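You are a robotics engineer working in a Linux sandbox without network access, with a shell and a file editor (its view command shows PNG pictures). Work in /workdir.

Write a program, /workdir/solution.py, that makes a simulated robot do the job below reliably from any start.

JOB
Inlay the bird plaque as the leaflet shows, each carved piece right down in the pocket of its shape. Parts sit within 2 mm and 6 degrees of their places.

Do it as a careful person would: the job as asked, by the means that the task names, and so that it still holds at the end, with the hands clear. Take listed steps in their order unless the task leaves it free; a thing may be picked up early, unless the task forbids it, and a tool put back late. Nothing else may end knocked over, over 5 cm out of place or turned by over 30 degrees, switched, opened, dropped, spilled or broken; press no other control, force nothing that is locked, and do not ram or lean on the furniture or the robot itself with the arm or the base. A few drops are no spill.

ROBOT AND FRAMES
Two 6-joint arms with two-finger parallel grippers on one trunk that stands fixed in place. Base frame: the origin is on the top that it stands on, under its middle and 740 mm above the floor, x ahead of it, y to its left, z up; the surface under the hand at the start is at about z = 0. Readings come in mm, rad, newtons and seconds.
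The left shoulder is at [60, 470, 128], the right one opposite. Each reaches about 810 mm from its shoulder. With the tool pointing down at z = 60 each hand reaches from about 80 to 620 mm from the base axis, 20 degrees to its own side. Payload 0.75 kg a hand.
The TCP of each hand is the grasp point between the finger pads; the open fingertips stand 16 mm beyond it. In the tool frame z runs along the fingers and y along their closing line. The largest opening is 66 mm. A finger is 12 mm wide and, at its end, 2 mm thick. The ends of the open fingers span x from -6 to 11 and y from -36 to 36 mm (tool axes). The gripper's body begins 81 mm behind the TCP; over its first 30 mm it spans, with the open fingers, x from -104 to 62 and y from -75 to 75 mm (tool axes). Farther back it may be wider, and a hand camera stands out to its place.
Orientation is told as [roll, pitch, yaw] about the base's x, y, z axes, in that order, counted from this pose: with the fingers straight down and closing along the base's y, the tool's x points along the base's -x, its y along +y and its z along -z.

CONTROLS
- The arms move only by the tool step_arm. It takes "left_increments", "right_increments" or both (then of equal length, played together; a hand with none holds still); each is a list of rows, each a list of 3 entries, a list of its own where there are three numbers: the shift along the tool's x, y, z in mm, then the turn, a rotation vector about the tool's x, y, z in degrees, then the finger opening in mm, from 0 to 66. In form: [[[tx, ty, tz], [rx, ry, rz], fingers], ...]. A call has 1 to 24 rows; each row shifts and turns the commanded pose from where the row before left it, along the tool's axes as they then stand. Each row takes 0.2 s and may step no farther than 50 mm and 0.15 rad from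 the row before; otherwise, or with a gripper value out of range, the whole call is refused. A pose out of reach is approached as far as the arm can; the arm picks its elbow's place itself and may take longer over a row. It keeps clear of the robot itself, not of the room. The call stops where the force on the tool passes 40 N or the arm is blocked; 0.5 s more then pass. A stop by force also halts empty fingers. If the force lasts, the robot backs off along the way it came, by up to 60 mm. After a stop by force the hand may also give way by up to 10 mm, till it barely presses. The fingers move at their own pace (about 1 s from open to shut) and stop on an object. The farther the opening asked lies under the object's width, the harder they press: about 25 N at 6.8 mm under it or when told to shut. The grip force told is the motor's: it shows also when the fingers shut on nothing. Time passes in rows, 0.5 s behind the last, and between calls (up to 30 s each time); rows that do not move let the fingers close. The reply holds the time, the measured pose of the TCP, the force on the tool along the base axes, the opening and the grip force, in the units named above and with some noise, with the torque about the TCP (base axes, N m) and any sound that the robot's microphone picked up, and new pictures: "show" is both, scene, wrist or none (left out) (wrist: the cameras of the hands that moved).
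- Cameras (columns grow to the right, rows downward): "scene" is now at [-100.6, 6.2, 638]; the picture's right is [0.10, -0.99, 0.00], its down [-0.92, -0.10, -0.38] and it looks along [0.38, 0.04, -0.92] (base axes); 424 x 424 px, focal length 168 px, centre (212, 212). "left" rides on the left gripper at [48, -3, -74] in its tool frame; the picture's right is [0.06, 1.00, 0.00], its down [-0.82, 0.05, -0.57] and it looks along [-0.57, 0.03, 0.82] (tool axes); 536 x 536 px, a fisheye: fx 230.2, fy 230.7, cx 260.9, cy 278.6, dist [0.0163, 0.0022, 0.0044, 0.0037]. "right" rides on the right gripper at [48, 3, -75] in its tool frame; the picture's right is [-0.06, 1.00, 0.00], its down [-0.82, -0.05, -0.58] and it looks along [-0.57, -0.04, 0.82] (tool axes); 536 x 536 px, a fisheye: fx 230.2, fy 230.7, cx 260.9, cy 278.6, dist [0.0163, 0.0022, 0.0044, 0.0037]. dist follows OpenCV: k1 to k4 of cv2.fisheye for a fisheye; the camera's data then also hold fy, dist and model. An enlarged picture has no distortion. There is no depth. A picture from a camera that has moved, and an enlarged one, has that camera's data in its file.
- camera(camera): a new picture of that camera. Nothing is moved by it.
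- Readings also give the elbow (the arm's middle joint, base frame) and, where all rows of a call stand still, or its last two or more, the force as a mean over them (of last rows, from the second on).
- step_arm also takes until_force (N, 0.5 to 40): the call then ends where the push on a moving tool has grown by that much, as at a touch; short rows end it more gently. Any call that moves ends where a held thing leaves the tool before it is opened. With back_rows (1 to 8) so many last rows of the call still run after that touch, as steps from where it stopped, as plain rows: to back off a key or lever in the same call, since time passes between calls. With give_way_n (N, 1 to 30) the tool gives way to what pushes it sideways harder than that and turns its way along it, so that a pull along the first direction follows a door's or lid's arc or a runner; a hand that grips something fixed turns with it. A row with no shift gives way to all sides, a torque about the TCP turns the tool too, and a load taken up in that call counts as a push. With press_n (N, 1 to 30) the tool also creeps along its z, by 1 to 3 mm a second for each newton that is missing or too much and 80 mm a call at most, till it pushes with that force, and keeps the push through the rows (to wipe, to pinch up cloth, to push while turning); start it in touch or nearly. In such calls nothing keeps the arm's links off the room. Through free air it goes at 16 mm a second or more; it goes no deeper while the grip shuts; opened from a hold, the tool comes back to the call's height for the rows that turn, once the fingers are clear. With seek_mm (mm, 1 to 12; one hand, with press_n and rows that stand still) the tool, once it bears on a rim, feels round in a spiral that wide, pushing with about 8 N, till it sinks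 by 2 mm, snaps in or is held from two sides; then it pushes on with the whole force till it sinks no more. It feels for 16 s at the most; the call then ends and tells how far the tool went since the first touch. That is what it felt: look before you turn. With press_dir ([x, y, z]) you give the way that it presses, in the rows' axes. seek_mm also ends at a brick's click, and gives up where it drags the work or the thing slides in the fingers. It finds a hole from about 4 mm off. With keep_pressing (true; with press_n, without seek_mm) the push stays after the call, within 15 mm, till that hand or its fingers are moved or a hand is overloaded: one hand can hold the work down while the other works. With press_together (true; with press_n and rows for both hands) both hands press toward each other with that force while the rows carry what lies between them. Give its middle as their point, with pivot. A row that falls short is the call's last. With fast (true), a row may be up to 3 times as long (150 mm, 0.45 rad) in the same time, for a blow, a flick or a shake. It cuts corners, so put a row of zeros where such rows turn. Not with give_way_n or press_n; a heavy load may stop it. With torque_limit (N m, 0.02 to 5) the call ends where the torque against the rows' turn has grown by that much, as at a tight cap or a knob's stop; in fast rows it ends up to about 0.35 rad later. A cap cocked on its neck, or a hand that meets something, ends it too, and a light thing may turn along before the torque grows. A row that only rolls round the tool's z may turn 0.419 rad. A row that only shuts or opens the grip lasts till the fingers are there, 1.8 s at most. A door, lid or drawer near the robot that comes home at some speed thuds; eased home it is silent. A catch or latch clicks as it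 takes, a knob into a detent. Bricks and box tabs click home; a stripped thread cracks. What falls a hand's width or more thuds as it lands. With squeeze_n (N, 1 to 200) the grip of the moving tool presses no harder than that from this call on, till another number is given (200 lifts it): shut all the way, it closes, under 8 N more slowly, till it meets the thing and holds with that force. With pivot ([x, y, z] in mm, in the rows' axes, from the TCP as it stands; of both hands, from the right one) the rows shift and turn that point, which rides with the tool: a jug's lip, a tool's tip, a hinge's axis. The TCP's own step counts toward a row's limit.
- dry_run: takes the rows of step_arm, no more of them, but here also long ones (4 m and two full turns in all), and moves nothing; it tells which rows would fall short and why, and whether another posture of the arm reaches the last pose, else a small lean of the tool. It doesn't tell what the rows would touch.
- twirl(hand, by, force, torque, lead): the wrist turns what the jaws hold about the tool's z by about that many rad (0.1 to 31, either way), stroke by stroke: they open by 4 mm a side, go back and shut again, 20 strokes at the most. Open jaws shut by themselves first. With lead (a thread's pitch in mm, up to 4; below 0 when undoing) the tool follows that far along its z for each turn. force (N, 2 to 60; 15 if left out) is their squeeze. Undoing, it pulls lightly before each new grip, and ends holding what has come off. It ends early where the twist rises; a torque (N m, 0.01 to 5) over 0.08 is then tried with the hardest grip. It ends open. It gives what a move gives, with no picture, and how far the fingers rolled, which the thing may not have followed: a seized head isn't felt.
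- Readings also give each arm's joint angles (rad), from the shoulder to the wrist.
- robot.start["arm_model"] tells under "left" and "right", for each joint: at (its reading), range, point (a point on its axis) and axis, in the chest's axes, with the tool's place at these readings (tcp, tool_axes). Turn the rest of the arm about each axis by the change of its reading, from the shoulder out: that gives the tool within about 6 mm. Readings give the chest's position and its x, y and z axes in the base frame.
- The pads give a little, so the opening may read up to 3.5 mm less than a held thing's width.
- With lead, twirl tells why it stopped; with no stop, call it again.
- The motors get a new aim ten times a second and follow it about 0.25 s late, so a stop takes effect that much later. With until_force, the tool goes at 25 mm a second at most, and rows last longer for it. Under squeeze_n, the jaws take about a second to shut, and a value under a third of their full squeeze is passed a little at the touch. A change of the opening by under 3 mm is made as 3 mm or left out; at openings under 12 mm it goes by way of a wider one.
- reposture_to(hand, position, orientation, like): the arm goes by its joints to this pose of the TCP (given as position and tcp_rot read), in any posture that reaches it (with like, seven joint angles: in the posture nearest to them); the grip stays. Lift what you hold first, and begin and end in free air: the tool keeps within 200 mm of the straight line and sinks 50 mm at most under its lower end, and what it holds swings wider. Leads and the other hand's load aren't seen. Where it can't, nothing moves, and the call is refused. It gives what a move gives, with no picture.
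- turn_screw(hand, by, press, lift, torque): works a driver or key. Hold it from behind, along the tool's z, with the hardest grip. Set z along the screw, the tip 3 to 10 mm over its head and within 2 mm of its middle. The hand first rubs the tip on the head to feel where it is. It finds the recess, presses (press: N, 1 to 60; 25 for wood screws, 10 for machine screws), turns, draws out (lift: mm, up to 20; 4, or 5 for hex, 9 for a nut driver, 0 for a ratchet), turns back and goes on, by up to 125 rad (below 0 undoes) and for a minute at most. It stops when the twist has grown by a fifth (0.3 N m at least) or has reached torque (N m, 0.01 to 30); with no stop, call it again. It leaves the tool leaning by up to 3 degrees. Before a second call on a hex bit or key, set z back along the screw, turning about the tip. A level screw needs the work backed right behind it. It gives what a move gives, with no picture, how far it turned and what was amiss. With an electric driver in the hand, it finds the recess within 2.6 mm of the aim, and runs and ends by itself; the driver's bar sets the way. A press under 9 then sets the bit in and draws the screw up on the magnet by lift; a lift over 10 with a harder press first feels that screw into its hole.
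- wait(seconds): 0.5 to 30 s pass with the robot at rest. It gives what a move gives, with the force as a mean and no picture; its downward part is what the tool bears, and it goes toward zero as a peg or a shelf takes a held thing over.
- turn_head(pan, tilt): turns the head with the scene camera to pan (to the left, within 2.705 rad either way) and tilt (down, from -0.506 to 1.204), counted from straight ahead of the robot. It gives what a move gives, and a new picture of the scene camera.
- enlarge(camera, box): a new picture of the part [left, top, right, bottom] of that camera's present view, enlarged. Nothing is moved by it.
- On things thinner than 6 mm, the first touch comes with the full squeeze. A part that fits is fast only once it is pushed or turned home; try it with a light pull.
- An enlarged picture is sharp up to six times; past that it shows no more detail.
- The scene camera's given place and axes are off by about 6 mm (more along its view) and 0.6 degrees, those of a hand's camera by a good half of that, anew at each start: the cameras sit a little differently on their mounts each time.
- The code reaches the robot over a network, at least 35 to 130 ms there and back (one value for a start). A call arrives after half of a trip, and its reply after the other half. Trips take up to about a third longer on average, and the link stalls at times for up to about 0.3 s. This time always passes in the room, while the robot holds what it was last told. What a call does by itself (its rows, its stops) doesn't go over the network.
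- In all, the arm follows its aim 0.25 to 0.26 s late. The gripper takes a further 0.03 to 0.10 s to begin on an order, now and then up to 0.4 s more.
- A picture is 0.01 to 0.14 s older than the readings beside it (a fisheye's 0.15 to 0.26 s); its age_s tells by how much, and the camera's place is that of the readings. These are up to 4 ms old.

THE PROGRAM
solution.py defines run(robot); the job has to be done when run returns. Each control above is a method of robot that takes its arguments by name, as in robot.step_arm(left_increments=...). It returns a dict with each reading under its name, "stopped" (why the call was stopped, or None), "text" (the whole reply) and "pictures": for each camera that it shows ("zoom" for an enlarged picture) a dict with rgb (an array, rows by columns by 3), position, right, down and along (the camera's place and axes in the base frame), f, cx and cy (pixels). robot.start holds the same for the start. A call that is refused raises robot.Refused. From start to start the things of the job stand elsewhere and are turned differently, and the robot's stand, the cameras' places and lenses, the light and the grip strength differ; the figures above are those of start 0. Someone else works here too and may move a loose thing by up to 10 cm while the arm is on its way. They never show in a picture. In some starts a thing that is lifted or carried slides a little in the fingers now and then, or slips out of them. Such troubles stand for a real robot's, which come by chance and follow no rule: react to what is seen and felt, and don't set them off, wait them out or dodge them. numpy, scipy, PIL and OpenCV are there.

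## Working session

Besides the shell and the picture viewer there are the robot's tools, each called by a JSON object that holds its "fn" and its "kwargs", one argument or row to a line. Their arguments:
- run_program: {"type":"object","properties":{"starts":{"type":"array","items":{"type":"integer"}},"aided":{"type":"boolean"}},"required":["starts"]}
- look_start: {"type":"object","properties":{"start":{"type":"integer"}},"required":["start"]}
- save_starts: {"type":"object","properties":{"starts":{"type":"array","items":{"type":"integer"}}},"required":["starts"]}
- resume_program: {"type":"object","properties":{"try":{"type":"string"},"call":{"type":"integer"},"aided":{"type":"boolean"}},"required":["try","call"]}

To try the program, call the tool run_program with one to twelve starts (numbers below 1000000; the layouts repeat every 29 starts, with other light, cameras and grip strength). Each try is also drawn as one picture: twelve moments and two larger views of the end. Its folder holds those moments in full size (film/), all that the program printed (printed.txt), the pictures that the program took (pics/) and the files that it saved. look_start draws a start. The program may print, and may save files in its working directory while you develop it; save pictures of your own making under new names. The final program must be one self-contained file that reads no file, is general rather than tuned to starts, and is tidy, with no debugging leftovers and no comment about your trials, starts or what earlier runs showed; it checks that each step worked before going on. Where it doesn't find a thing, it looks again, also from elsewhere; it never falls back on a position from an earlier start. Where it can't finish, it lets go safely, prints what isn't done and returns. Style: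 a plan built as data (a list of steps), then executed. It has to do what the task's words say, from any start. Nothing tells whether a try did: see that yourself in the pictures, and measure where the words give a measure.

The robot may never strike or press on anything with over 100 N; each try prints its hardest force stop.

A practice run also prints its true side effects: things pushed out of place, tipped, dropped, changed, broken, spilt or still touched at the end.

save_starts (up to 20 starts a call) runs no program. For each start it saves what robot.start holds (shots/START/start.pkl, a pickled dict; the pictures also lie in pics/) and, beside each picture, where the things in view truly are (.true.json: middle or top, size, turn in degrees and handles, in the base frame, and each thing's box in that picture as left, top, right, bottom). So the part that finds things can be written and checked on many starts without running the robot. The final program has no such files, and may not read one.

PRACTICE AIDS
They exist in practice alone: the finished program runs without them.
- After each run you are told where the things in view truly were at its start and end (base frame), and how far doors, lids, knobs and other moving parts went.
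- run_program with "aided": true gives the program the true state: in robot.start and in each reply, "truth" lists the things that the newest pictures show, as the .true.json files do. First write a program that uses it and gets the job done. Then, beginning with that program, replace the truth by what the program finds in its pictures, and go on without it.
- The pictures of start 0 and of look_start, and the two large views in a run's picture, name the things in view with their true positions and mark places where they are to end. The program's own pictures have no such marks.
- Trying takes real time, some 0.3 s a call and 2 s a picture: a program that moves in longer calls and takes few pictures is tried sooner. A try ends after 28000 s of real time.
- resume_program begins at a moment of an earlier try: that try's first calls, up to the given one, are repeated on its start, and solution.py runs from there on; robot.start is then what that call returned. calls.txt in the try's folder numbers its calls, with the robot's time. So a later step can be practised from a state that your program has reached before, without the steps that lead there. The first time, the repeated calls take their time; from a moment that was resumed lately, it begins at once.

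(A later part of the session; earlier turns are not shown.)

```bash
cd /workdir && cat src/g_skills.py src/h_job.py
```

```text
# ----------------------------------------------------------------------------- what a hand does
# Even when corrected, a hand's readings are a little off, by an amount that changes only slowly with
# its posture. So a thing is taken to be where the hand's camera sees it from the pose that is read,
# and the hand is steered by its readings to that place.

SCALES = (0.88, 0.94, 1.0, 1.06, 1.12)
HOVER = 42.0
# Where a hand looks at the plaque from to learn its offsets: back, toward its own side, yaw and lean.
VANTAGES = ((30, 150, -40, 0), (10, 50, -130, 0), (90, 0, 10, 0), (10, 0, -60, -25))
# Where to aim beside the pocket's apparent place, try by try, along and across the fingers' pads.
FEELERS = ((0, 0), (0, 0), (0.8, 0), (-0.8, 0), (0, 0.7), (0, -0.7), (1.5, 0), (-1.5, 0))


class Trouble(Exception):
    """A step did not work out."""


def require(condition, problem):
    if not condition:
        raise Trouble(problem)


@dataclass
class Held:
    """A piece between the fingers: its pose in the tool's frame, and where and how it was taken."""
    model: Piece
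    frame: np.ndarray
    origin: np.ndarray
    planned: Grip

    @property
    def kind(self):
        return self.model.kind

    @property
    def grip(self):
        return Grip(inv(self.frame), self.planned.width, 0.0)


def holds(hand):
    return hand.held is not None and hand.width > hand.held.planned.width - 5


def keep_turn(model, frame, like):
    """A round piece's pose turned about its axis to agree with another one."""
    return frame @ pose(turn=(0, 0, yaw_of(inv(frame) @ like))) if model.round else frame


def doming(view, frame):
    """How domed the upper face of a berry (camera frame) looks: unlike on its base, shade and sheen vary apart."""
    spots = np.mgrid[-7:7.5:0.5, -7:7.5:0.5].reshape(2, -1).T
    spots = spots[norm(spots, axis=1) < 7.3]
    colours = np.log(3 + view.sample(view.project(carry(frame, at_height(spots, PIECES["berry"].height)))))
    blur = np.exp(-0.5 * norm(spots[:, None] - spots, axis=2) ** 2)
    red, green, _ = (blur @ colours).T / blur.sum(1)
    return np.sqrt(abs(np.linalg.eigvalsh(np.cov(red, green))[0]))


def search_piece(hand, expected, guess):
    """The piece that lies within some centimetres of the guess, at any yaw, on any face or leaning; or None.

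    Where the picture leaves it open, its top is taken to face the way that was expected.
    """
    view = hand.look(carry(guess, expected.middle), expected.radius + 38)
    reaches = (3, 1.5, 0.8, 0.5)

    def merit(option):
        model, fit = option
        agrees = (view.pose @ fit.pose @ model.rest)[:3, 2] @ (guess @ expected.rest)[:3, 2] > 0.7
        return fit.support + 0.06 * agrees + 0.02 * (model is expected) - 0.05 * model.leaning

    options = []
    for on_side in (False, True):
        for model in (model for model in RESTS[expected.kind] if model.on_side == on_side):
            top = guess[:3, 3] + (0, 0, model.height)
            overhead = Overhead(view, top, model.radius + 50, 0.8, hand.covers)
            starts = distinct(overhead.match(model, top, 34, yaws_of(model, 7.5), SCALES), 3)
            options += [(model, best_fit(view, model, [start], reaches, (5, 0.06), hand.covers))
                        for start in starts + [guess] * (model is expected)]
        if any(fit.support > CONVINCING for _, fit in options):
            break
    else:
        options = [(model, improve(view, model, fit, (7, *reaches), (5, 0.2), hand.covers))
                   for model, fit in sorted(options, key=merit)[-4:] + options[:2]]
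    model, fit = max(options, key=merit)
    note("search " + model.kind, view, model, fit, hand.covers, hand) #dbg
    if fit.support < 0.68:
        return None
    own = view.pose @ fit.pose @ model.rest
    model, frame = nearest_rest(model.kind, own)
    if model.on_side and expected.on_side and not expected.leaning and tilt_of(own @ inv(expected.rest)) < 30 * DEG:
        model, frame = expected, own @ inv(expected.rest)
    if model.round:
        upturned = doming(view, inv(view.pose) @ frame) < (0.011 if expected.upright else 0.0185)
        model = RESTS[model.kind][int(upturned)]
    print("  rests", RESTS[model.kind].index(expected), "->", RESTS[model.kind].index(model), [round(max([float(f.support) for m, f in options if m is r] + [0]), 2) for r in RESTS[model.kind]], "tilt", round(tilt_of(frame) / DEG)) #dbg
    return Loose(model, keep_turn(model, frame, guess))


def refit_piece(hand, model, guess, hidden, tilt=0.06):
    """Looks closely at a piece that is within some millimetres and degrees of the guess.

    Gives its pose and the share of its edges that the picture bears out.
    """
    view = hand.look(carry(guess, model.middle), model.radius + 9)
    trust = (3, 3, 3, tilt, tilt, 0.15)
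    fit = fit_edges(view, model, inv(view.pose) @ guess, (2.5, 1.2, 0.7, 0.5), trust, hidden)
    fit = improve(view, model, fit, (4, 2.5, 1.2, 0.7, 0.5), trust, hidden)
    note("refit " + model.kind, view, model, fit, hidden, hand) #dbg
    return keep_turn(model, view.pose @ fit.pose, guess), fit.support


def check_held(hand):
    """Measures anew how the piece sits between the fingers."""
    held = hand.held
    require(holds(hand), f"the {held.kind} is not between the fingers")
    frame, support = refit_piece(hand, held.model, hand.tool @ held.frame, hand.covers, 0.15)
    require(support > 0.5, f"the {held.kind} does not show between the fingers")
    print("  held", held.kind, round(support, 2), "moved", show(inv(held.frame) @ inv(hand.tool) @ frame), "width", hand.width, round(held.planned.width, 1)) #dbg
    held.frame = inv(hand.tool) @ frame


def sight_plaque(hand, plaque, guess, rough=False):
    """Where the plaque appears to this hand. A rough guess may be off by centimetres."""
    view, trust = hand.look(), (10, 0.08)

    def hidden(points):
        covered = hand.covers(points)
        if hand.held:
            into = inv(hand.held.frame) @ hand.camera
            covered |= hand.held.model.hides(carry(into, points), into[:3, 3], 1.5)
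        return covered

    fit = fit_edges(view, plaque, inv(view.pose) @ guess, (3, 1.5, 1), trust, hidden)
    if rough or fit.support < 0.7:
        top = carry(guess, plaque.middle)
        yaws = yaw_of(guess) + np.arange(-12, 13, 1.5) * DEG
        matches = Overhead(view, top, 200, 2, hidden).match(plaque, top, 45, yaws, SCALES)
        starts = [view.pose @ fit.pose] + [frame for _, frame in matches[:7]]
        fit = best_fit(view, plaque, starts, (6, 3, 1.5, 1), trust, hidden, CONVINCING)
        fit = improve(view, plaque, fit, (5, 3, 1.5, 1), trust, hidden)
    note("plaque", view, plaque, fit, hidden, hand) #dbg
    require(fit.support > 0.6 and fit.count > 50, "the plaque is not where it was")
    return view.pose @ fit.pose


def calibrate(hand, table):
    """Learns how the camera sits on the hand, then the arm's offsets from several looks at the plaque."""
    require(any(hand.shift(height) and hand.calibrate_camera() for height in (0, -60, -60)),
            "the fingertips do not show")
    sign, sightings = SIDES[hand.side], []
    for back, aside, yaw, lean in VANTAGES:
        tool = (flat_pose(*(table.frame[:2, 3] + (-back, sign * aside)), 110, sign * yaw * DEG)
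                @ TOOL_DOWN @ pose(turn=(0, lean * DEG, 0)))
        require(hand.travel(tool, 110, WIDEST), "the hand was stopped")
        seen = sight_plaque(hand, table.plaque, table.frame, rough=True)
        sightings.append((hand.reading, inv(hand.tool) @ seen))
        hand.calibrate_arm(sightings, table.frame)


def pick(hand, table, piece, grip, frame):
    """Takes a loose piece with this grip; frame is the piece's pose that the grip refers to.

    Where the piece proves to lie otherwise than thought, it notes that and takes nothing.
    """
    model = piece.model
    grip.failures += 1
    require(hand.travel(raised(frame @ grip.tool, HOVER), TRAVEL_HEIGHT, WIDEST), "the hand was stopped on its way")
    found = search_piece(hand, model, frame)
    if found is None or table.is_hollow(found.frame):
        table.mistaken.append(piece)
        raise Trouble(f"the {piece.kind} is not where it was")
    seen = table.rested(found.frame, hand.eye, found.model, piece)
    lying = levelled(seen, found.model)
    print("  seen", piece.kind, show(inv(frame) @ seen)) #dbg
    if found.model is not model or norm(turn_of(inv(frame) @ lying)) > 15 * DEG:
        piece.model, piece.frame = found.model, lying
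        grip.failures -= 1
        return
    stopped = f"the hand was stopped at the {piece.kind}"
    require(hand.settle(lying @ raised(grip.tool, 19), 2.0, opening=grip.width + PICK_GAP), stopped)
    seen, support = refit_piece(hand, model, seen, hand.covers)
    seen = table.rested(seen, hand.eye, model, piece)
    require(support > 0.55 and norm(turn_of(inv(lying) @ levelled(seen, model))) < 20 * DEG,
            f"the {piece.kind} is not where it was")
    lying = levelled(seen, model)
    goal = lying @ grip.tool
    print("  over grip", show(inv(raised(goal, 19)) @ hand.tool)) #dbg
    require(hand.settle(lying @ raised(grip.tool, 12), 2.0, 3) and hand.settle(goal, 1.2), stopped)
    require(apart(hand.tool, goal) < 5, stopped)
    print("  at grip", show(inv(goal) @ hand.tool)) #dbg
    hand.play([hand.aim] * 2, 0)
    table.loose = [other for other in table.loose if other is not piece]
    off = inv(hand.tool) @ seen @ grip.tool
    between_pads = pose(off[:3, 3] * (1, 0, 1), turn_of(off) * (0, 1, 0)) @ inv(grip.tool)
    hand.held = Held(model, between_pads, lying, grip)
    require(hand.shift(24), f"the {piece.kind} could not be lifted")
    check_held(hand)
    grip.failures -= 1


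def let_go(hand):
    """Opens the fingers a little, draws them up clear of the piece and opens them wide."""
    hand.play([hand.aim] * 2, hand.width + RELEASE_GAP)
    hand.held = None
    clear = raised(hand.tool, 20)
    hand.nudge(raised(hand.tool, 8))
    hand.settle(clear, 3.0, 3)
    hand.play([hand.aim], WIDEST)


def set_down(hand, table, frame):
    """Stands the held piece at this pose. The arm is soft enough to be aimed a little too low."""
    model = hand.held.model
    goal = frame @ inv(hand.held.frame)
    stopped = f"the hand was stopped with the {model.kind}"
    require(hand.travel(raised(goal, 35), TRAVEL_HEIGHT) and hand.settle(raised(goal, 11), 2.0, 4), stopped)
    for height in (8, 5, 2, -1, -4):
        require(hand.nudge(raised(goal, max(height, hand.tool[2, 3] - goal[2, 3] - 3))), stopped)
    print("  set down", show(inv(goal) @ hand.tool)) #dbg
    let_go(hand)
    table.loose.append(Loose(model, frame))


def tumble(hand, table, frame):
    """Touches the held piece down on its edge, at this leaning pose, and lays it over.

    The lower finger is drawn out from under it while the upper one wipes it on its way.
    """
    model = hand.held.model
    goal = frame @ inv(hand.held.frame)
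    away = -unit(goal[:3, 2] * (1, 1, 0))
    spot = carry(frame, model.middle) + 8 * away
    stopped = f"the hand was stopped with the {model.kind}"
    require(hand.travel(raised(goal, 35), TRAVEL_HEIGHT) and hand.settle(raised(goal, 8), 2.0, 4), stopped)
    require(hand.nudge(raised(goal, 4)) and hand.settle(goal, 1.5, 2), stopped)
    print("  touch", show(inv(goal) @ hand.tool), (hand.tool - goal)[:3, 3].round(1)) #dbg
    hand.play([hand.aim] * 2, hand.width + 5.5)
    hand.held = None
    for distance, height in ((7, 0), (14, 0), (24, 3), (40, 8)):
        hand.nudge(pose(distance * away + (0, 0, height)) @ goal)
    hand.shift(40)
    fall = pose(turn=(np.pi / 2 - ROLL) * np.cross((0, 0, 1), away))
    model, fallen = nearest_rest(model.kind, fall @ frame @ model.rest)
    if model.round:  # A berry may have been on its side either way round: it has to prove upright.
        model = RESTS[model.kind][1]
    table.loose.append(Loose(model, flat_pose(*spot[:2], table.ground(spot), yaw_of(fallen))))


def insert(hand, table, frame):
    """Lowers the held piece into the pocket at this pose. Gives where the plaque then appears."""
    held = hand.held
    place = inv(table.frame) @ frame
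    stopped = f"the hand was stopped with the {held.kind}"
    goal = frame @ inv(held.frame)
    require(hand.travel(raised(goal, max(HOVER, TRAVEL_HEIGHT - 10 - goal[2, 3])), TRAVEL_HEIGHT), stopped)
    check_held(hand)
    seen = sight_plaque(hand, table.plaque, table.frame)
    print("  plaque seen", show(inv(table.frame @ place) @ seen @ place)) #dbg
    require(hand.settle(seen @ place @ raised(inv(held.frame), 26), 2.0, 2), stopped)
    seen = sight_plaque(hand, table.plaque, seen)
    for feeler in FEELERS:
        require(hand.settle(seen @ place @ raised(inv(held.frame), 12), 1.5, 3), stopped)
        check_held(hand)
        aside = pose((held.frame[:3, :3].T @ (*feeler, 0)) * (1, 1, 0))
        seen, height = lower(hand, table.plaque, seen, place @ aside)
        if height < POCKET_DEPTH - 2.5:
            return seen
        require(height < POCKET_DEPTH + 4, f"something is in the {held.kind}'s way")
    held.planned.failures += 1
    raise Trouble(f"the {held.kind} does not go into its pocket")


def lower(hand, plaque, seen, place):
    """One try at the pocket, in short steps, each made only when the piece is in line.

    Gives where the plaque appears, and how high the piece has remained over the pocket's floor.
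    """
    model = hand.held.model
    foot = at_height(model.outline, 0)
    lowest, idle = np.inf, 0
    for step in range(24):
        require(holds(hand), f"the {model.kind} is not between the fingers")
        if step % 3 == 0:
            seen = sight_plaque(hand, plaque, seen)
        off = inv(seen @ place) @ hand.tool @ hand.held.frame
        height = off[2, 3]
        astray = norm((carry(off, foot) - foot)[:, :2], axis=1).max()
        print("  lower", step, show(off), "astray %.2f" % astray, idle) #dbg
        if height < lowest - 0.4:
            lowest, idle = height, 0
        if height < 0.7 or idle > 3:
            break
        if height < POCKET_DEPTH - 3:
            aim = flat_pose(*off[:2, 3], max(height - 2, -0.7), yaw_of(off))
        elif astray < 0.6 + 0.03 * step or height < POCKET_DEPTH - 1.5:
            aim = pose((0, 0, height - 2))
        else:
            aim = pose((0, 0, max(POCKET_DEPTH + 1, height - 3)))
        idle += height - aim[2, 3] > 1.3
        require(hand.nudge(seen @ place @ aim @ inv(hand.held.frame)), f"the hand was stopped with the {model.kind}")
    return seen, height


def check_seated(hand, plaque, pocket, seen):
    """Looks at the piece in a doubtful pocket, and lifts the doubt if it is right down."""
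    model, place = PIECES[kind_of(pocket)], plaque.place_of(pocket)
    seen = sight_plaque(hand, plaque, seen)
    cover = plaque.cover(pocket, inv(hand.tool @ hand.camera) @ seen)
    found, support = refit_piece(hand, model, seen @ place, lambda points: cover(points) | hand.covers(points))
    frame = inv(seen) @ found
    off = inv(place) @ frame
    print("RESULT", pocket, show(off), round(support, 2), "t", hand.reply["clock"]) #dbg
    resting = slid(frame, carry(inv(seen), hand.eye), model, place[2, 3])
    if support > 0.68 and abs(off[2, 3]) < 2.3 and tilt_of(off) < 4 * DEG and apart(resting, place, model.radius) < 2.2:
        plaque.filled[pocket] = resting
        plaque.doubtful.discard(pocket)


# ----------------------------------------------------------------------------- the job

# Where each hand looks from, in turn, for what the scene camera has missed.
LOOKOUTS = {"left": ((280, 300), (250, 60), (180, 200)), "right": ((280, -280), (250, -40), (180, -180))}


class Job:
    """The two hands, what is known of the table, and the steps of the plan.

    Each step makes one try and tells whether it is done; it raises Trouble where
    things are not as they were seen.
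    """

    def __init__(self, robot):
        self.hands = {side: Hand(robot, side) for side in SIDES}
        self.table = Table(robot)
        self.plaque = self.table.plaque
        self.relays = Counter()
        self.surveyed = False

    def prepare(self, side):
        """Learns how far off this hand's readings are."""
        hand = self.hands[side]
        self.find_plaque()
        self.clear_hands(but=hand)
        hand.park()
        calibrate(hand, self.table)
        return True

    def find_plaque(self):
        if self.table.frame is None:
            self.look_from_elsewhere(None)
        require(self.table.frame is not None, "the plaque is not to be seen")

    def look_over(self, recheck=False):
        self.clear_hands()
        self.table.survey(recheck)
        self.surveyed = True
        return self.table.frame is not None

    def inlay(self, pocket):
        """Brings a piece into this pocket, or as near to that as one grip can."""
        if pocket in self.plaque.inlaid:
            return True
        kind = kind_of(pocket)
        require(pocket != "wing" or "body" in self.plaque.inlaid, "the body is not inlaid")
        self.find_plaque()
        if not self.candidates(kind) and pocket not in self.plaque.filled:
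            self.look_from_elsewhere(kind)
        goal = self.table.frame @ self.plaque.place_of(pocket)
        piece = self.inspect(pocket, goal) if pocket in self.plaque.filled else self.select(pocket, goal)
        if pocket not in self.plaque.inlaid:
            self.plaque.empty(pocket)
            self.deliver(self.fetch(piece, pocket, goal), pocket, goal)
        return pocket in self.plaque.inlaid

    def clear_hand(self, hand):
        """Puts down what the hand still holds, and parks it. Tells whether it is out of the way."""
        if holds(hand):
            self.put_back(hand)
        hand.held = None
        return hand.parked or hand.park()

    def clear_hands(self, but=None):
        for hand in self.hands.values():
            require(hand is but or self.clear_hand(hand), f"the {hand.side} hand cannot get out of the way")

    def put_back(self, hand):
        """Stands the held piece where it came from, or on the table if that was on the plaque."""
        held = hand.held
        try:
            aside = self.table.on_plaque(held.origin) and choose_relay(self.table, hand.side, held, held.origin)
            set_down(hand, self.table, aside[0] if aside else held.origin)
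        except Trouble:
            let_go(hand)

    def candidates(self, kind):
        return [piece for piece in self.table.loose if piece.kind == kind]

    def look_from_elsewhere(self, kind):
        """Searches with the hands' cameras for the plaque, or for a piece of this kind."""
        table = self.table
        for side, places in LOOKOUTS.items():
            hand = self.hands[side]
            self.clear_hands(but=hand)
            for x, y in places:
                require(hand.travel(flat_pose(x, y, 190, 0) @ TOOL_DOWN, 190, WIDEST), "the hand was stopped")
                view, tile = hand.look(), (x + 20, y)
                if table.frame is None:
                    table.find_plaque(view, tile, LEANING, hand.covers)
                if table.frame is not None:
                    table.find_pieces([(view, tile)], LEANING, hand.covers)
                    if kind is None or self.candidates(kind):
                        return

    def detour(self, pocket):
        """What it costs to stand a piece down on its way; this rises each time that it is done."""
        return 8 * 3 ** self.relays[pocket]

    def select(self, pocket, goal):
        """The loose piece to take next: one in the pocket's way, or else the handiest of its kind."""
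        kind = kind_of(pocket)
        for piece in self.table.loose:
            gap = -depth_inside(footprint(goal, PIECES[kind]), footprint(piece.frame, piece.model)).max()
            if gap < 4 and self.table.on_plaque(piece.frame):
                return piece
        pieces = self.candidates(kind)
        require(pieces, f"no {kind} is to be seen")
        surest = max(piece.merit for piece in pieces)
        return min((piece for piece in pieces if piece.merit > min(0.3, 0.6 * surest)),
                   key=lambda piece: choose_grip(self.table, piece, goal, self.detour(pocket))[0]
                   - 5 * self.table.on_plaque(piece.frame))

    def choose(self, piece, pocket, goal):
        """A hand for this piece, with the other out of its way, the grip and the pose to take it at."""
        cost, side, grip, frame = choose_grip(self.table, piece, goal, self.detour(pocket))
        if cost > 150 + self.detour(pocket):
            self.table.mistaken.append(piece)
            raise Trouble(f"the {piece.kind} is out of reach")
        print(" grip", side, round(cost, 1), round((np.pi - tilt_of(grip.tool)) / DEG), "width", round(grip.width), "at", frame[:3, 3].round(), piece.kind, RESTS[piece.kind].index(piece.model)) #dbg
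        self.clear_hands(but=self.hands[side])
        return self.hands[side], grip, frame

    def inspect(self, pocket, goal):
        """Takes a fresh look at a doubtful pocket. Gives the piece that should be there."""
        piece = Loose(PIECES[kind_of(pocket)], goal)
        hand, grip, frame = self.choose(piece, pocket, goal)
        require(hand.travel(raised(frame @ grip.tool, HOVER), TRAVEL_HEIGHT, WIDEST), "the hand was stopped")
        seen = sight_plaque(hand, self.plaque, self.table.frame)
        near = seen @ inv(self.table.frame) @ frame @ raised(grip.tool, 28)
        require(hand.settle(near, 3.0, 3), "the hand was stopped")
        check_seated(hand, self.plaque, pocket, seen)
        return piece

    def fetch(self, piece, pocket, goal):
        """Takes the piece. Gives the hand that has it."""
        for _ in range(4):
            hand, grip, frame = self.choose(piece, pocket, goal)
            pick(hand, self.table, piece, grip, frame)
            if hand.held:
                return hand
        raise Trouble(f"it is not clear how the {piece.kind} lies")

    def deliver(self, hand, pocket, goal):
        """Puts the held piece into the pocket; or tips it over, or stands it where it can be gripped better."""
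        held = hand.held
        cost, frame = best_entry(self.table, hand.side, held.model, goal, held.grip, spare=0.4)
        tipping = None if held.model.upright else choose_tumble(self.table, hand.side, held)
        if tipping is not None:
            print(" tumble", tipping[:3, 3].round()) #dbg
            held.planned.failures += not held.model.on_side
            tumble(hand, self.table, tipping)
        elif held.model is PIECES[kind_of(pocket)] and cost < self.detour(pocket) + 4:
            seen = insert(hand, self.table, frame)
            let_go(hand)
            self.plaque.filled[pocket] = self.plaque.place_of(pocket)
            self.plaque.doubtful.add(pocket)
            check_seated(hand, self.plaque, pocket, seen)
        else:
            self.relays[pocket] += 1
            aside = choose_relay(self.table, hand.side, held, goal)
            require(aside, f"there is no place to stand the {held.kind}")
            print(" relay", aside[0][:3, 3].round()) #dbg
            set_down(hand, self.table, aside[0])


# Each step: what to do, to which pocket, and how often to try. The pockets are taken in the leaflet's
# order; then the plaque is looked over, and whatever is not in order is done again.
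PLAN = ([(Job.prepare, (side,), 2) for side in SIDES]
        + [(Job.inlay, (pocket,), 24) for pocket in POCKETS]
        + [(Job.look_over, (True,), 2)]
        + [(Job.inlay, (pocket,), 4) for pocket in POCKETS])


def run(robot):
    job = Job(robot)
    for action, arguments, tries in PLAN:
        print("=====", *arguments) #dbg
        for _ in range(tries):
            if sum(hand.knocks for hand in job.hands.values()) > 5:
                break
            try:
                if not job.surveyed:
                    job.look_over()
                if action(job, *arguments):
                    break
            except (Trouble, robot.Refused) as trouble:
                print(f"Looking again: {trouble}.")
                job.surveyed = False
    for hand in job.hands.values():
        with contextlib.suppress(robot.Refused):
            job.clear_hand(hand)
    missing = [pocket for pocket in POCKETS if pocket not in job.plaque.inlaid]
    print("Not done: " + ", ".join(missing) if missing else "Done: every piece is inlaid.")
```

```bash
cd /workdir && cat dev/x_drop.py dev/x_slip.py dev/build.sh dev/final.sh dev/lg.sh dev/ed.py dev/lib.py dev/show.py dev/t2.py; ls dev runs; ls runs/027_start1 | head
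```

```text
# practice harness: opens the fingers over the pocket for some pieces, to exercise the recovery
_insert = insert; DROPPED = []; RNG = []
NAMES = {"body": "bird body", "wing": "bird wing", "tail": "bird tail"}
def insert(hand, table, frame):
    if not RNG: RNG.append(np.random.default_rng(int(abs(hand.robot.start["left_position"][0]) * 1000) + SEED))
    rng, key = RNG[0], tuple((inv(table.frame) @ frame)[:3, 3].round(-1))
    if key not in DROPPED:
        DROPPED.append(key)
        if rng.random() < SHARE:
            goal = frame @ inv(hand.held.frame)
            hand.travel(pose((*rng.normal(0, 5, 2), 0)) @ raised(goal, max(HOVER, TRAVEL_HEIGHT - 10 - goal[2, 3])), TRAVEL_HEIGHT)
            kind = hand.held.kind
            hand.play([hand.aim] * 2, hand.width + 6); hand.held = None
            print("DROP", kind)
            raise Trouble("DROPPED " + kind)
    return _insert(hand, table, frame)
_search = search_piece
def search_piece(hand, expected, guess):
    found = _search(hand, expected, guess)
    things = hand.robot.calls[-1][2].get("truth", [])
    mine = sorted(((round(norm(np.array(x["centre"][:2]) - guess[:2, 3])), x["tilt"], x["centre"]) for x in things if x["name"] == NAMES.get(expected.kind, expected.kind)))
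    print("  TRUTH", mine[:1], "" if found else "NONE"); NOTES[-1]["truth"] = mine[:1]
    return found
SEED, SHARE = 5, 0.5
# practice harness: lets go of each piece once while carrying it, to exercise the recovery
_deliver = Job.deliver; DROPPED = set(); RNG = []
NAMES = {"body": "bird body", "wing": "bird wing", "tail": "bird tail"}
def truth_of(job, kind):
    things = []
    for tile in SURVEY_TILES:
        things += job.table.robot.enlarge(camera="scene", box=job.table.lens.box(carry(inv(job.table.lens.pose), (*tile, 20)), 245)).get("truth", [])
    return sorted({(tuple(x["centre"]), x["tilt"]) for x in things if x["name"] == NAMES.get(kind, kind)})
def deliver(job, hand, pocket, goal):
    robot, t, side = hand.robot, job.table, hand.side
    if not RNG: RNG.append(np.random.default_rng(int(abs(robot.start["left_position"][0]) * 1000) + SEED))
    rng = RNG[0]
    if pocket not in DROPPED:
        DROPPED.add(pocket)
        draw = rng.random()
        if draw > 0.55 and hand.held.model.upright and hand.held.planned.width < 48 and ("leaf" not in pocket or "short" in pocket):
            tipping = choose_tumble(t, side, hand.held)
            if tipping is not None:
                print(" tumble", tipping[:3, 3].round()); tumble(hand, t, tipping); return
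        elif draw < SHARE:
            cost, frame = best_stop(t, side, hand.held.model, goal, hand.held.grip, RELEASE_GAP, spare=0.4)
            end = frame @ inv(hand.held.frame)
            if cost == np.inf: end = pose((goal[:3, 3] - hand.tool[:3, 3]) * (0.8, 0.8, 0)) @ hand.tool
            up, over = (raised(tool, max(0, TRAVEL_HEIGHT - tool[2, 3])) for tool in (hand.aim, end))
            path = glide(hand.aim, up, 20) + swing(side, up, over, 35)
            k = int(rng.integers(0, max(1, min(20, len(path) - 3))))
            commands = [hand.command] + [reading_for(side, a, hand.offsets) for a in path[:k + 4]][:24]
            steps = [inv(a) @ b for a, b in zip(commands, commands[1:])]
            rows = [[s[:3, 3].tolist(), (turn_of(s) / DEG).tolist(), 0.0 if i < k else hand.width + 5] for i, s in enumerate(steps)]
            o = robot.step_arm(**{side + "_increments": rows}); hand.note(o); hand.command = commands[-1] if not o["stopped"] else hand.reading
            hand.held = None
            print("DROP", pocket)
            raise Trouble("DROPPED " + pocket)
    _deliver(job, hand, pocket, goal)
Job.deliver = deliver
_search = search_piece
def search_piece(hand, expected, guess):
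    found = _search(hand, expected, guess)
    things = hand.robot.calls[-1][2].get("truth", [])
    mine = sorted(((norm(np.array(x["centre"][:2]) - guess[:2, 3]), x["tilt"], x["centre"]) for x in things if x["name"] == NAMES.get(expected.kind, expected.kind)))
    print("  TRUTH", mine[:1], "" if found else "NONE"); NOTES[-1]["truth"] = mine[:1]
    return found
SEED, SHARE = 2, 0.45
#!/bin/bash
cd /workdir; cat src/[a-y]_*.py "$@" dev/dbg.py > solution.py; python3 -m py_compile solution.py
#!/bin/bash
cd /workdir; cat src/[a-y]_*.py | grep -v '#dbg$' > solution.py; python3 -m py_compile solution.py; wc -l solution.py; grep -n 'dbg\|note(\|peek(\|show(' solution.py | grep -v 'self.note(\|def note('
lg () 
{ 
    awk -v a=$2 -v b=$3 '{n=substr($1,2)+0} n>=a&&n<=b' runs/$1/log.txt | grep -v "cand\|fit survey\|fit plaque" | cut -c1-${4:-130}
}
def sub(path, old, new):
    path='/workdir/'+path; s=open(path).read(); assert s.count(old)==1,(path,old,s.count(old)); open(path,'w').write(s.replace(old,new))
def between(path,a,b,new):
    p='/workdir/'+path; s=open(p).read(); i=s.index(a); j=s.index(b,i) if b else len(s); open(p,'w').write(s[:i]+new+s[j:])
import glob,pickle,sys,time
for f in sorted(glob.glob('/workdir/src/[a-y]_*.py')): exec(compile(open(f).read(),f,'exec'))
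sys.path.insert(0,'/workdir/dev')
from mont import mont
np.set_printoptions(precision=2,suppress=True,linewidth=220)
def draw(view,model,T,im=None,col=(255,255,0),hidden=None,gain=1.3,up=1):
    if im is None: im=cv2.resize(np.clip(view.rgb[...,::-1]*gain,0,255).astype(np.uint8),None,fx=up,fy=up,interpolation=cv2.INTER_CUBIC)
    P=model.edges(inv(T)[:3,3]).moved(T).points
    if hidden: P=P[~hidden(P)]
    for u,v in (view.project(P)+.5)*up-.5:
        if abs(u)<5000 and abs(v)<5000: cv2.circle(im,(int(u*16),int(v*16)),10,col,-1,cv2.LINE_AA,4)
    return im
def note(*a,**k): pass
def peek(hand): pass
"""show.py cols size RUN n n ... RUN n ... : pictures with the recorded fits drawn (np = plain)"""
import sys,pickle,glob,cv2,numpy as np,functools
sys.path.insert(0,'/workdir/dev')
from mont import mont
@functools.cache
def load(run):
    C,N=pickle.load(open(f'/workdir/runs/{run}/log.pkl','rb'))
    P=[p for n,k,o in C for p in o.get('pictures',{}).values()]
    fs=sorted((f for f in glob.glob(f'/workdir/runs/{run}/pics/*.png') if '/000_' not in f),key=lambda f:int(f.split('/')[-1].split('_')[0]))
    return C,N,{int(p['tag'].split('_')[0]):(p,f) for p,f in zip(P,fs)}
def pic(run,n):
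    p,f=load(run)[2][n]; return dict(p,rgb=cv2.imread(f)[...,::-1].copy())
def picture(run,n,up=2,plain=False):
    im=pic(run,n)['rgb'][...,::-1]; g=min(2.2,150/max(30,np.percentile(im,70)))
    im=cv2.resize(np.clip(im*g,0,255).astype(np.uint8),None,fx=up,fy=up,interpolation=cv2.INTER_CUBIC); lab=f'{run[4:]} {n}'
    for k,N in enumerate([N for N in load(run)[1] if N['tag'] and int(N['tag'].split('_')[0])==n]):
        lab+=' %s %.2f'%(N['what'],N['support'])
        if not plain:
          for u,v in (N['px']+.5)*up-.5:
            if abs(u)<5000 and abs(v)<5000: cv2.circle(im,(int(u*16),int(v*16)),18,[(255,255,0),(255,0,255),(0,255,0)][k%3],-1,cv2.LINE_AA,4)
    return im,lab
if __name__=='__main__':
    cols,size=int(sys.argv[1]),int(sys.argv[2]); ims=[];labs=[]
    for a in sys.argv[3:]:
        if 'start' in a: run=a; continue
        im,l=picture(run,int(a.rstrip('p')),plain=a.endswith('p')); ims.append(im); labs.append(l)
    mont(ims,cols,size,labels=labs)
"""survey on recorded scene tiles with toppled pieces"""
exec(open('/workdir/dev/lib.py').read())
import builtins
from show import load,pic
NAMES={'bird body':'body','bird wing':'wing','bird tail':'tail'}
cands=[]
def print(*a,**k):
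    if a[0]=='   cand': cands.append(a)
def work(job):
    run,n,things=job; cv2.setNumThreads(1); del cands[:]
    class Rb:
        start=pickle.load(open(f'/workdir/shots/{int(run.split("start")[1])%29}/start.pkl','rb')); it=iter([pic(run,k) for k in (n-2,n-1,n)])
        def enlarge(self,**k): return {'pictures':{'zoom':next(self.it)}}
    T=Table(Rb()); t0=time.time(); T.survey(False)
    TR={(NAMES.get(t['name'],t['name']),tuple(t['centre'])):t['tilt'] for t in things if NAMES.get(t['name'],t['name']) in PIECES}
    out=f'{run} {n} {time.time()-t0:.0f}s plaque={T.frame is not None} '; used=set()
    for (k,c),tilt in TR.items():
        m=[p for p in T.loose if p.kind==k and norm(p.frame[:2,3]-c[:2])<22]
        used|=set(m)
        if not m: out+=f' MISS({k} {tilt} {c})'
        else:
            p=min(m,key=lambda p:norm(p.frame[:2,3]-c[:2])); got=0 if p.model.upright else 30 if p.model.leaning else 90 if p.model.on_side else 180
            if tilt or got or p.merit<.3: out+=f' {k[:2]}{tilt}>{got}:{p.merit:.2f}'
    for p in T.loose:
        if p not in used: out+=f' FALSE({p.kind} {RESTS[p.kind].index(p.model)} {p.frame[:2,3].round()} {p.merit:.2f})'
    return out
if __name__=='__main__':
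    jobs=[]
    for s in range(4):
        run=f'020_start{s}'; S=[N for N in load(run)[1] if N['what'].startswith('scene')]
        jobs+=[(run,int(N['tag'][:3]),N['things']) for N in (S[-1],S[len(S)//2])]
    import multiprocessing as mp
    for o in mp.Pool(2).imap(work,jobs): builtins.print(o)
dev:
R4.pkl
R4_base.pkl
a1.py
a2.py
b1.py
ba.py
berries.pkl
build.sh
c1.py
cases4.pkl
dbg.py
dev_list.py
e1.py
e2.py
e3.py
e4.py
e5.py
e6.py
e7.py
e8.py
ed.py
explib.py
f1.py
f2.py
f3.py
final.sh
gather.py
j1.py
k1.py
k2.py
k3.py
k4.py
k5.py
k6.py
k7.py
lg.sh
lib.py
m1.py
m2.py
m3.py
m3b.py
m4.py
m5.py
m6.py
mont.py
p1.py
p2.py
pieces.pkl
pockets.pkl
pockets2.pkl
poses23.pkl
put.py
q1.py
q2.py
q3.py
q4.py
q5.py
r1.py
r2.py
r3.py
r4.py
r5.py
r6.py
r7.py
rec.py
s1.py
seat14.pkl
shapes.pkl
show.py
sum.py
t1.py
t2.py
t3.py
t4.py
v1.py
v2.py
v3.py
views14.pkl
vis0.py
x_drop.py
x_dry.py
x_slip.py
x_tumble.py

runs:
002_start1
004_start0
005_start0
006_start0
007_start23
008_start0
009_start1
010_start13
010_start19
010_start2
010_start22
010_start5
010_start8
011_start10
011_start13
011_start16
011_start19
011_start2
011_start22
011_start5
011_start8
012_start2
012_start5
013_start19
013_start2
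013_start5
014_start19
014_start2
014_start5
014_start9
015_start30
015_start32
015_start33
015_start38
016_start35
016_start36
016_start40
016_start41
016_start43
016_start44
016_start46
016_start47
016_start49
016_start50
016_start53
016_start54
017_start12
017_start3
017_start7
018_start12
018_start3
018_start7
019_start17
019_start20
019_start26
019_start27
019_start28
019_start65
020_start0
020_start1
020_start2
020_start3
021_start0
021_start1
022_start11
022_start2
022_start4
022_start6
023_start58
023_start59
023_start60
023_start61
023_start62
023_start63
023_start64
023_start66
023_start67
023_start68
024_start11
024_start12
024_start2
024_start5
024_start8
024_start9
025_start101
025_start102
025_start105
025_start108
025_start111
025_start112
025_start115
025_start116
025_start89
025_start93
026_start101
026_start108
026_start111
026_start115
026_start89
027_start1
027_start10
027_start13
027_start16
027_start4
027_start7
calls.txt
film
film.png
log.pkl
log.txt
pics
printed.txt
solution.py
```

```bash
cd /workdir && cat dev/dbg.py dev/sum.py dev/t4.py; cat /tmp/m.py /tmp/g.py; for s in 1 4 7 10 13 16; do echo == $s; grep -h "DROP \|Looking again\|Not done\|Done" runs/027_start$s/log.txt | cut -c1-90 | sed 's/^#[0-9]* *//' | uniq -c | head -50; done
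```

```text
import os, pickle, time
NOTES = []
if "peek" not in globals():
    def peek(hand): pass
def show(T):
    return "[%.2f %.2f %.2f | %.1f %.1f %.1f]" % (*T[:3, 3], *turn_of(T) / DEG)
def note(what, view, model, fit, hidden=None, hand=None):
    P = model.edges(inv(fit.pose)[:3, 3]).moved(fit.pose).points
    if hidden: P = P[~hidden(P)]
    NOTES.append(dict(what=what, tag=view.tag, px=view.project(P).astype(np.float32), support=fit.support, count=fit.count, pose=fit.pose, cam=view.pose,
                      filled=dict(getattr(model, "filled", {})),
                      hand=hand and dict(side=hand.side, camera=hand.camera, width=hand.width, held=hand.held and (hand.held.kind, hand.held.frame))))
    print("  fit", what, view.tag, "%.2f" % fit.support, fit.count)
class Recorder:
    def __init__(self, robot):
        self._r = robot; self.start = robot.start; self.Refused = robot.Refused; self.calls = []
        for k, p in self.start["pictures"].items(): p["tag"] = "000_" + k
    def __getattr__(self, name):
        def call(**kw):
            o = getattr(self._r, name)(**kw)
            for k, p in o.get("pictures", {}).items(): p["tag"] = "%03d_%s" % (len(self.calls) + 1, k)
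            self.calls.append((name, kw, {k: ({n: {a: b for a, b in p.items() if a != "rgb"} for n, p in v.items()} if k == "pictures" else v) for k, v in o.items()}))
            return o
        return call
_view_init = View.__init__
def _init(self, picture):
    _view_init(self, picture); self.tag = picture.get("tag")
View.__init__ = _init
_run = run
def run(robot):
    import builtins, traceback
    log = open("log.txt", "w"); real = builtins.print; rec = Recorder(robot)
    def say(*a, **k):
        real("#%d" % len(rec.calls), *a, file=log, flush=True)
        if str(a[0]).startswith(("Not done", "Done")) or str(a[0]).startswith(("STOP", "Looking")) and "SEED" not in globals(): real("#%d" % len(rec.calls), *a)
    globals()["print"] = say
    try:
        _run(rec)
    except Exception:
        traceback.print_exc(file=log); raise
    finally:
        pickle.dump((rec.calls, NOTES), open("log.pkl", "wb")); log.close()
"""per insertion: tries (steps), result"""
import sys,re
for run in sys.argv[1:]:
    print('##',run); line=''
    for l in open(f'/workdir/runs/{run}/log.txt'):
        n,_,t=l.strip().partition(' '); t=t.strip()
        if t.startswith('====='): 
            if line: print(line)
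            line=n+' '+t[6:]+':'
        elif t.startswith('grip'): w=t.split(); line+=f' <{w[1][0]}{w[3]} w{w[5]}>'
        elif t.startswith('lower'):
            w=t.split()
            if w[1]=='0': line+=' T'
            line=re.sub(r' T[^ ]*$',' T%s@%.1f'%(w[1],float(w[4])),line)
        elif t.startswith('RESULT'): line+=' R'+t[t.index('['):t.index(' t ')]
        elif t.startswith('Looking'): line+=' !'+n+' '+t[19:29]
        elif t.startswith('relay'): line+=' relay'
    print(line)
"""search_piece replayed on recorded views, with truth from the aided replies"""
exec(open('/workdir/dev/lib.py').read())
import importlib.util, builtins, os
spec=importlib.util.spec_from_file_location('showm','/workdir/dev/show.py'); sh=importlib.util.module_from_spec(spec); spec.loader.exec_module(sh)
LAST={}
def note(what,view,model,fit,*a): LAST.update(fit=fit,model=model,view=view)
def show(T): return ''
def print(*a,**k): pass
NAMES={"body":"bird body","wing":"bird wing","tail":"bird tail"}
class Fake:
    def __init__(s,c): s.c=c
    def look(s,*a):
        v=View(s.c['pic']); v.pose=s.c['cam']; return v
    def covers(s,P): h=s.c['hand']; return Fingers(h['width']).hides(carry(h['camera'],P),h['camera'][:3,3])
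def cases():
    if os.path.exists('/workdir/dev/cases4.pkl'): return pickle.load(open('/workdir/dev/cases4.pkl','rb'))
    out=[]
    for run in sorted(r[14:] for r in glob.glob('/workdir/runs/02[0246-9]_start*')+glob.glob('/workdir/runs/03*_start*') if os.path.exists(r+'/log.pkl')):
        C,NN,_=sh.load(run); plain=0
        for N in NN:
            if not N['what'].startswith(('view','search')) or not N.get('hand'): continue
            kind=N['what'].split(' ',1)[1]; n=int(N['tag'].split('_')[0])
            if N['what'].startswith('view'): w,tilt=np.array(N['where'],float),N['truth']['tilt']
            else:
                T=[x for x in C[n-1][2].get('truth',[]) if x['name']==NAMES.get(kind,kind)]
                if not T: continue
                cam=N['cam']; v=View(sh.pic(run,n)); off=lambda x: norm(v.project(carry(inv(cam),x['centre']))-v.size/2)/v.size*100
                x=min(T,key=off)
                if off(x)>30: continue
                w,tilt=np.array(x['centre'],float),x['tilt']
            if tilt<8:
                plain+=1
                if plain%4: continue
            g=24 if w[2]>26 else 6.3 if w[0]>215 and abs(w[1])>140 else 0
            out.append(dict(run=run,n=n,kind=kind,tilt=tilt,w=w,cam=N['cam'],hand=N['hand'],guess=pose((w[0]+3,w[1]-3,g)),pic=sh.pic(run,n)))
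        sh.load.cache_clear()
    pickle.dump(out,open('/workdir/dev/cases4.pkl','wb')); return out
def work(c):
    cv2.setNumThreads(1); t=time.time()
    f=search_piece(Fake(c),PIECES[c['kind']],c['guess'])
    own=None if f is None else f.frame@f.model.rest
    r={k:v for k,v in c.items() if k!='pic'}
    r.update(t=time.time()-t,support=LAST['fit'].support,est=None if f is None else round(tilt_of(own)/DEG),err=None if f is None else carry(own,PIECES[c['kind']].middle)-c['w'],fit=LAST['fit'].pose@LAST['model'].rest)
    return r
def good(c): return c['est'] is not None and (abs(c['est']-c['tilt'])<12 or c['kind']=='berry' and abs(180-c['est']-c['tilt'])<12) and norm(c['err'][:2])<12 and abs(c['err'][2])<7
if __name__=='__main__':
    import multiprocessing as mp
    sel=eval('lambda c:'+sys.argv[1])
    R=mp.Pool(2).map(work,[c for c in cases() if sel(c)],1)
    pickle.dump(R,open('/workdir/dev/R4.pkl','wb'))
    builtins.print(len(R),'good',sum(map(good,R)),'none',sum(c['est'] is None for c in R),'time %.1f'%np.mean([c['t'] for c in R]))
    builtins.print(' | '.join('%s %d %s t%d e%s %.2f %s'%(c['run'][1:].replace('start',''),c['n'],c['kind'][:6],c['tilt'],c['est'],c['support'],'' if c['err'] is None else '%d,%d'%(norm(c['err'][:2]),c['err'][2])) for c in R if not good(c)))
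import numpy as np, re, sys
sys.path.insert(0,'/workdir')
T={
89:"343 28 -77|355 38 28 -77|349 28 41 -77|301 -6 28 -77|295 53 27 -85|317 -50 27 143|346 98 27 -62|417 -20 27 -111|399 108 27 -42|365 -38 27 -157|255 76 27 49|264 22 27 0|423 25 27 0",
93:"313 35 -82|327 45 28 -82|319 35 41 -82|269 4 28 -82|269 63 27 -90|322 104 27 -66|384 -19 27 -116|280 -41 27 138|376 111 27 -47|331 -32 27 -162|230 91 27 43|234 35 27 0|394 26 27 0",
101:"350 32 -81|364 42 28 -81|357 32 41 -81|306 1 28 -81|305 61 27 -89|358 101 27 -65|422 -21 27 -116|318 -45 27 139|368 -35 27 -161|412 108 27 -46|266 86 27 44|271 32 27 0|431 24 27 0",
102:"342 24 -20|339 40 28 -20|344 30 41 -20|348 -28 28 -20|295 -1 27 -28|285 65 27 -5|422 61 27 -54|393 -41 27 -160|305 116 27 15|409 8 27 -100|254 -22 27 105|304 -45 27 0|387 91 27 0",
105:"320 11 -82|333 21 28 -82|325 12 41 -82|276 -20 28 -82|275 39 27 -90|328 80 27 -66|390 -43 27 -117|288 -65 27 138|382 86 27 -47|337 -57 27 -162|237 66 27 43|240 11 27 0|400 2 27 0",
108:"293 30 -107|309 33 28 -107|298 28 41 -107|240 21 28 -107|265 75 27 -115|231 -24 27 113|333 -49 27 -142|331 89 27 -92|382 71 27 -73|242 116 27 19|279 -39 27 173|222 65 27 0|362 -12 27 0",
111:"359 13 -14|355 30 28 -14|361 20 41 -13|371 -38 28 -13|315 -17 27 -22|298 47 27 1|435 59 27 -48|416 -45 27 -155|313 100 27 21|429 4 27 -94|276 -43 27 111|329 -60 27 0|397 84 27 0",
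112:"346 9 -177|354 -6 28 -177|345 2 41 -178|319 56 28 -177|379 51 27 175|273 49 27 43|286 -55 27 148|414 -6 27 -162|415 -61 27 -143|277 -2 27 103|409 86 27 -52|354 87 27 0|329 -70 27 0",
115:"343 24 -95|358 30 28 -95|348 23 41 -95|293 5 28 -96|306 63 27 -103|399 -45 27 -130|293 -41 27 125|367 89 27 -81|422 83 27 -62|344 -46 27 -176|275 98 27 30|266 43 27 0|418 -3 27 0",
116:"318 22 -77|331 33 28 -77|324 23 41 -77|277 -13 28 -77|271 47 27 -86|321 91 27 -62|392 -26 27 -112|292 -56 27 143|375 103 27 -43|341 -44 27 -158|231 71 27 48|240 16 27 0|398 19 27 0"}
import final_v1 as S
names=list(S.POCKETS); kinds=["body","wing","tail","branch"]+["long leaf"]*3+["short leaf"]*3+["berry"]*2
rel={}
for st,t in T.items():
    r=[list(map(float,x.split())) for x in t.split('|')]; px,py,pa=r[0]
    for k,(x,y,z,a) in zip(kinds,r[1:]):
        c,s=np.cos(np.radians(pa)),np.sin(np.radians(pa)); u=(c*(x-px)+s*(y-py), -s*(x-px)+c*(y-py))
        n=min((n for n in names if S.kind_of(n)==k),key=lambda n:np.hypot(u[0]-S.POCKETS[n][1],u[1]-S.POCKETS[n][2]))
        rel.setdefault(n,[]).append((*u,z,(a-pa+180)%360-180))
for n,v in rel.items():
    v=np.array(v); m=v.mean(0)
    print(f"{n:18}",len(v),m.round(1),S.POCKETS[n][1:],'max dev mm %.1f'%np.hypot(*(v-m)[:,:2].T).max(),'' if 'berry' in n else 'deg %.1f'%np.abs(v-m)[:,3].max(), set(v[:,2]))
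import glob, cv2, numpy as np
ims=[]
for s in (89,93,101,102,105,108,111,112,115,116):
    f=sorted(glob.glob(f'/workdir/runs/025_start{s}/pics/*_zoom.png'),key=lambda p:int(p.split('/')[-1].split('_')[0]))[-1]
    im=cv2.resize(cv2.imread(f),(380,380),interpolation=cv2.INTER_AREA); cv2.putText(im,str(s),(5,20),0,0.7,(0,255,255),2); ims.append(im)
ims+= [np.zeros_like(ims[0])]*2
cv2.imwrite('/workdir/pics/ends025.png',np.vstack([np.hstack(ims[i:i+4]) for i in (0,4,8)]))
== 1
      1 DROP body
      1 Looking again: DROPPED body.
      1 Looking again: the body is not where it was.
      1 DROP tail
      1 Looking again: DROPPED tail.
      1 DROP branch
      1 Looking again: DROPPED branch.
      1 DROP long leaf
      1 Looking again: DROPPED long leaf.
      3 Looking again: the long leaf is out of reach.
      1 DROP short leaf
      1 Looking again: DROPPED short leaf.
      4 Looking again: the short leaf is out of reach.
      1 Looking again: the short leaf is not where it was.
      1 Looking again: the short leaf is out of reach.
      2 Looking again: the short leaf is not where it was.
      1 DROP berry
      1 Looking again: DROPPED berry.
      1 Looking again: the hand was stopped with the berry.
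      4 Looking again: the berry is not where it was.
      1 Looking again: no berry is to be seen.
      3 Looking again: the berry is not where it was.
      7 Looking again: no berry is to be seen.
      1 Looking again: the berry is not where it was.
      8 Looking again: no berry is to be seen.
      1 Looking again: the long leaf is not where it was.
      1 Looking again: the berry is not where it was.
      1 Looking again: no long leaf is to be seen.
      1 Looking again: the short leaf is not where it was.
      2 Looking again: no short leaf is to be seen.
      1 Looking again: the short leaf is not where it was.
      1 Not done: upper long leaf, upper short leaf
== 4
      1 DROP body
      1 Looking again: DROPPED body.
      2 Looking again: the body is out of reach.
      1 Looking again: no body is to be seen.
      1 DROP wing
      1 Looking again: DROPPED wing.
      1 Looking again: the wing is not where it was.
      1 Looking again: the wing is out of reach.
      1 Looking again: the wing is not where it was.
      1 Looking again: it is not clear how the wing lies.
      1 Looking again: the wing is not where it was.
      1 Looking again: the wing is out of reach.
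      1 Looking again: the wing is not where it was.
      1 Looking again: the wing is out of reach.
      1 Looking again: the wing is not where it was.
      1 Looking again: the wing is out of reach.
      2 Looking again: the wing is not between the fingers.
      2 Looking again: the wing is not where it was.
      1 Looking again: the wing is not between the fingers.
      1 Looking again: the wing is out of reach.
      2 Looking again: the wing is not between the fingers.
      1 Looking again: the wing is out of reach.
      2 Looking again: the wing is not where it was.
      1 Looking again: no wing is to be seen.
      1 Looking again: the wing is not where it was.
      1 DROP tail
      1 Looking again: DROPPED tail.
      1 DROP branch
      1 Looking again: DROPPED branch.
      1 DROP short leaf
      1 Looking again: DROPPED short leaf.
      1 DROP short leaf
      1 Looking again: DROPPED short leaf.
      1 DROP berry
      1 Looking again: DROPPED berry.
      2 Looking again: the hand was stopped with the berry.
      1 Looking again: the wing is not where it was.
      1 Looking again: the berry is not where it was.
      1 Looking again: the hand was stopped with the berry.
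      1 Looking again: the wing is out of reach.
      1 Looking again: the wing is not where it was.
      2 Looking again: the wing is out of reach.
      1 Not done: wing
== 7
      1 DROP body
      1 Looking again: DROPPED body.
      1 DROP wing
      1 Looking again: DROPPED wing.
      3 Looking again: the wing is not where it was.
      1 Looking again: the wing is out of reach.
      2 Looking again: the wing is not where it was.
      1 Looking again: the wing is out of reach.
      1 Looking again: the wing is not where it was.
      1 Looking again: the wing is out of reach.
      1 Looking again: the wing is not between the fingers.
      1 Looking again: the wing is not where it was.
      1 Looking again: the wing is not between the fingers.
      1 Looking again: the hand was stopped at the wing.
      1 Looking again: the wing is not where it was.
      1 Looking again: the wing is out of reach.
      1 Looking again: the wing is not where it was.
      1 Looking again: the wing is out of reach.
      1 Looking again: the wing is not where it was.
      4 Looking again: the wing is out of reach.
      1 Looking again: the wing is not where it was.
      1 DROP branch
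      1 Looking again: DROPPED branch.
      1 DROP long leaf
      1 Looking again: DROPPED long leaf.
      4 Looking again: the long leaf is out of reach.
      3 Looking again: no long leaf is to be seen.
      2 Looking again: the long leaf is out of reach.
      9 Looking again: no long leaf is to be seen.
      1 Looking again: the wing is not where it was.
      5 Looking again: no long leaf is to be seen.
      1 DROP short leaf
      1 Looking again: DROPPED short leaf.
      1 DROP short leaf
      1 Looking again: DROPPED short leaf.
      5 Looking again: the hand was stopped at the short leaf.
      1 Looking again: it is not clear how the short leaf lies.
      1 DROP berry
      1 Looking again: DROPPED berry.
      3 Looking again: the berry is not where it was.
      1 Looking again: the berry is out of reach.
      2 Looking again: the berry is not where it was.
      1 Looking again: the hand was stopped at the wing.
      2 Looking again: the wing is out of reach.
      1 Looking again: the wing is not where it was.
      4 Looking again: no long leaf is to be seen.
      1 Not done: wing, lower long leaf
== 10
      1 DROP wing
      1 Looking again: DROPPED wing.
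      3 Looking again: the wing is out of reach.
      1 Looking again: no wing is to be seen.
      1 Looking again: the wing is out of reach.
      2 Looking again: the wing is not where it was.
      5 Looking again: no wing is to be seen.
      1 Looking again: the wing is not where it was.
      1 Looking again: the wing is out of reach.
      1 Looking again: no wing is to be seen.
      2 Looking again: the wing is out of reach.
      2 Looking again: no wing is to be seen.
      1 Looking again: the wing is not where it was.
      1 Looking again: no wing is to be seen.
      1 Looking again: the wing is not between the fingers.
      1 Looking again: no wing is to be seen.
      1 DROP long leaf
      1 Looking again: DROPPED long leaf.
      1 DROP short leaf
      1 Looking again: DROPPED short leaf.
      1 DROP berry
      1 Looking again: DROPPED berry.
      1 DROP berry
      1 Looking again: DROPPED berry.
      4 Looking again: the wing is out of reach.
      1 Not done: wing
== 13
      1 DROP body
      1 Looking again: DROPPED body.
      1 DROP wing
      1 Looking again: DROPPED wing.
      4 Looking again: the wing is out of reach.
      1 Looking again: the wing is not where it was.
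      1 Looking again: the wing is out of reach.
      2 Looking again: the wing is not where it was.
      1 Looking again: no wing is to be seen.
      2 Looking again: the wing is out of reach.
      2 Looking again: the wing is not where it was.
      2 Looking again: the wing is out of reach.
      2 Looking again: no wing is to be seen.
      2 Looking again: the wing is not where it was.
      1 Looking again: no wing is to be seen.
      1 Looking again: the wing is not where it was.
      1 Looking again: it is not clear how the wing lies.
      1 Looking again: no wing is to be seen.
      1 DROP tail
      1 Looking again: DROPPED tail.
      1 Looking again: the tail is not between the fingers.
      1 DROP long leaf
      1 Looking again: DROPPED long leaf.
      1 DROP short leaf
      1 Looking again: DROPPED short leaf.
      1 Looking again: the short leaf is out of reach.
      1 Looking again: the hand was stopped at the short leaf.
      2 Looking again: the wing is not where it was.
      2 Looking again: the wing is out of reach.
      1 Looking again: the short leaf is not where it was.
      2 Looking again: the short leaf is out of reach.
      1 Looking again: the short leaf is not where it was.
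      1 Not done: wing, upper short leaf
== 16
      1 DROP wing
      1 Looking again: DROPPED wing.
      1 Looking again: the wing is out of reach.
      1 Looking again: the wing is not where it was.
      1 Looking again: the wing is out of reach.
      1 Looking again: the wing is not where it was.
      1 Looking again: the wing is out of reach.
      3 Looking again: the wing is not where it was.
      5 Looking again: no wing is to be seen.
      1 Looking again: the wing is not between the fingers.
      1 Looking again: the wing is out of reach.
      1 Looking again: no wing is to be seen.
      3 Looking again: the wing is out of reach.
      4 Looking again: no wing is to be seen.
      1 DROP long leaf
      1 Looking again: DROPPED long leaf.
      1 DROP long leaf
      1 Looking again: DROPPED long leaf.
      1 DROP short leaf
      1 Looking again: DROPPED short leaf.
      1 Looking again: the short leaf is not between the fingers.
      1 DROP short leaf
      1 Looking again: DROPPED short leaf.
      2 Looking again: the wing is out of reach.
      1 Looking again: no wing is to be seen.
      1 Looking again: the wing is out of reach.
      1 Not done: wing
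```

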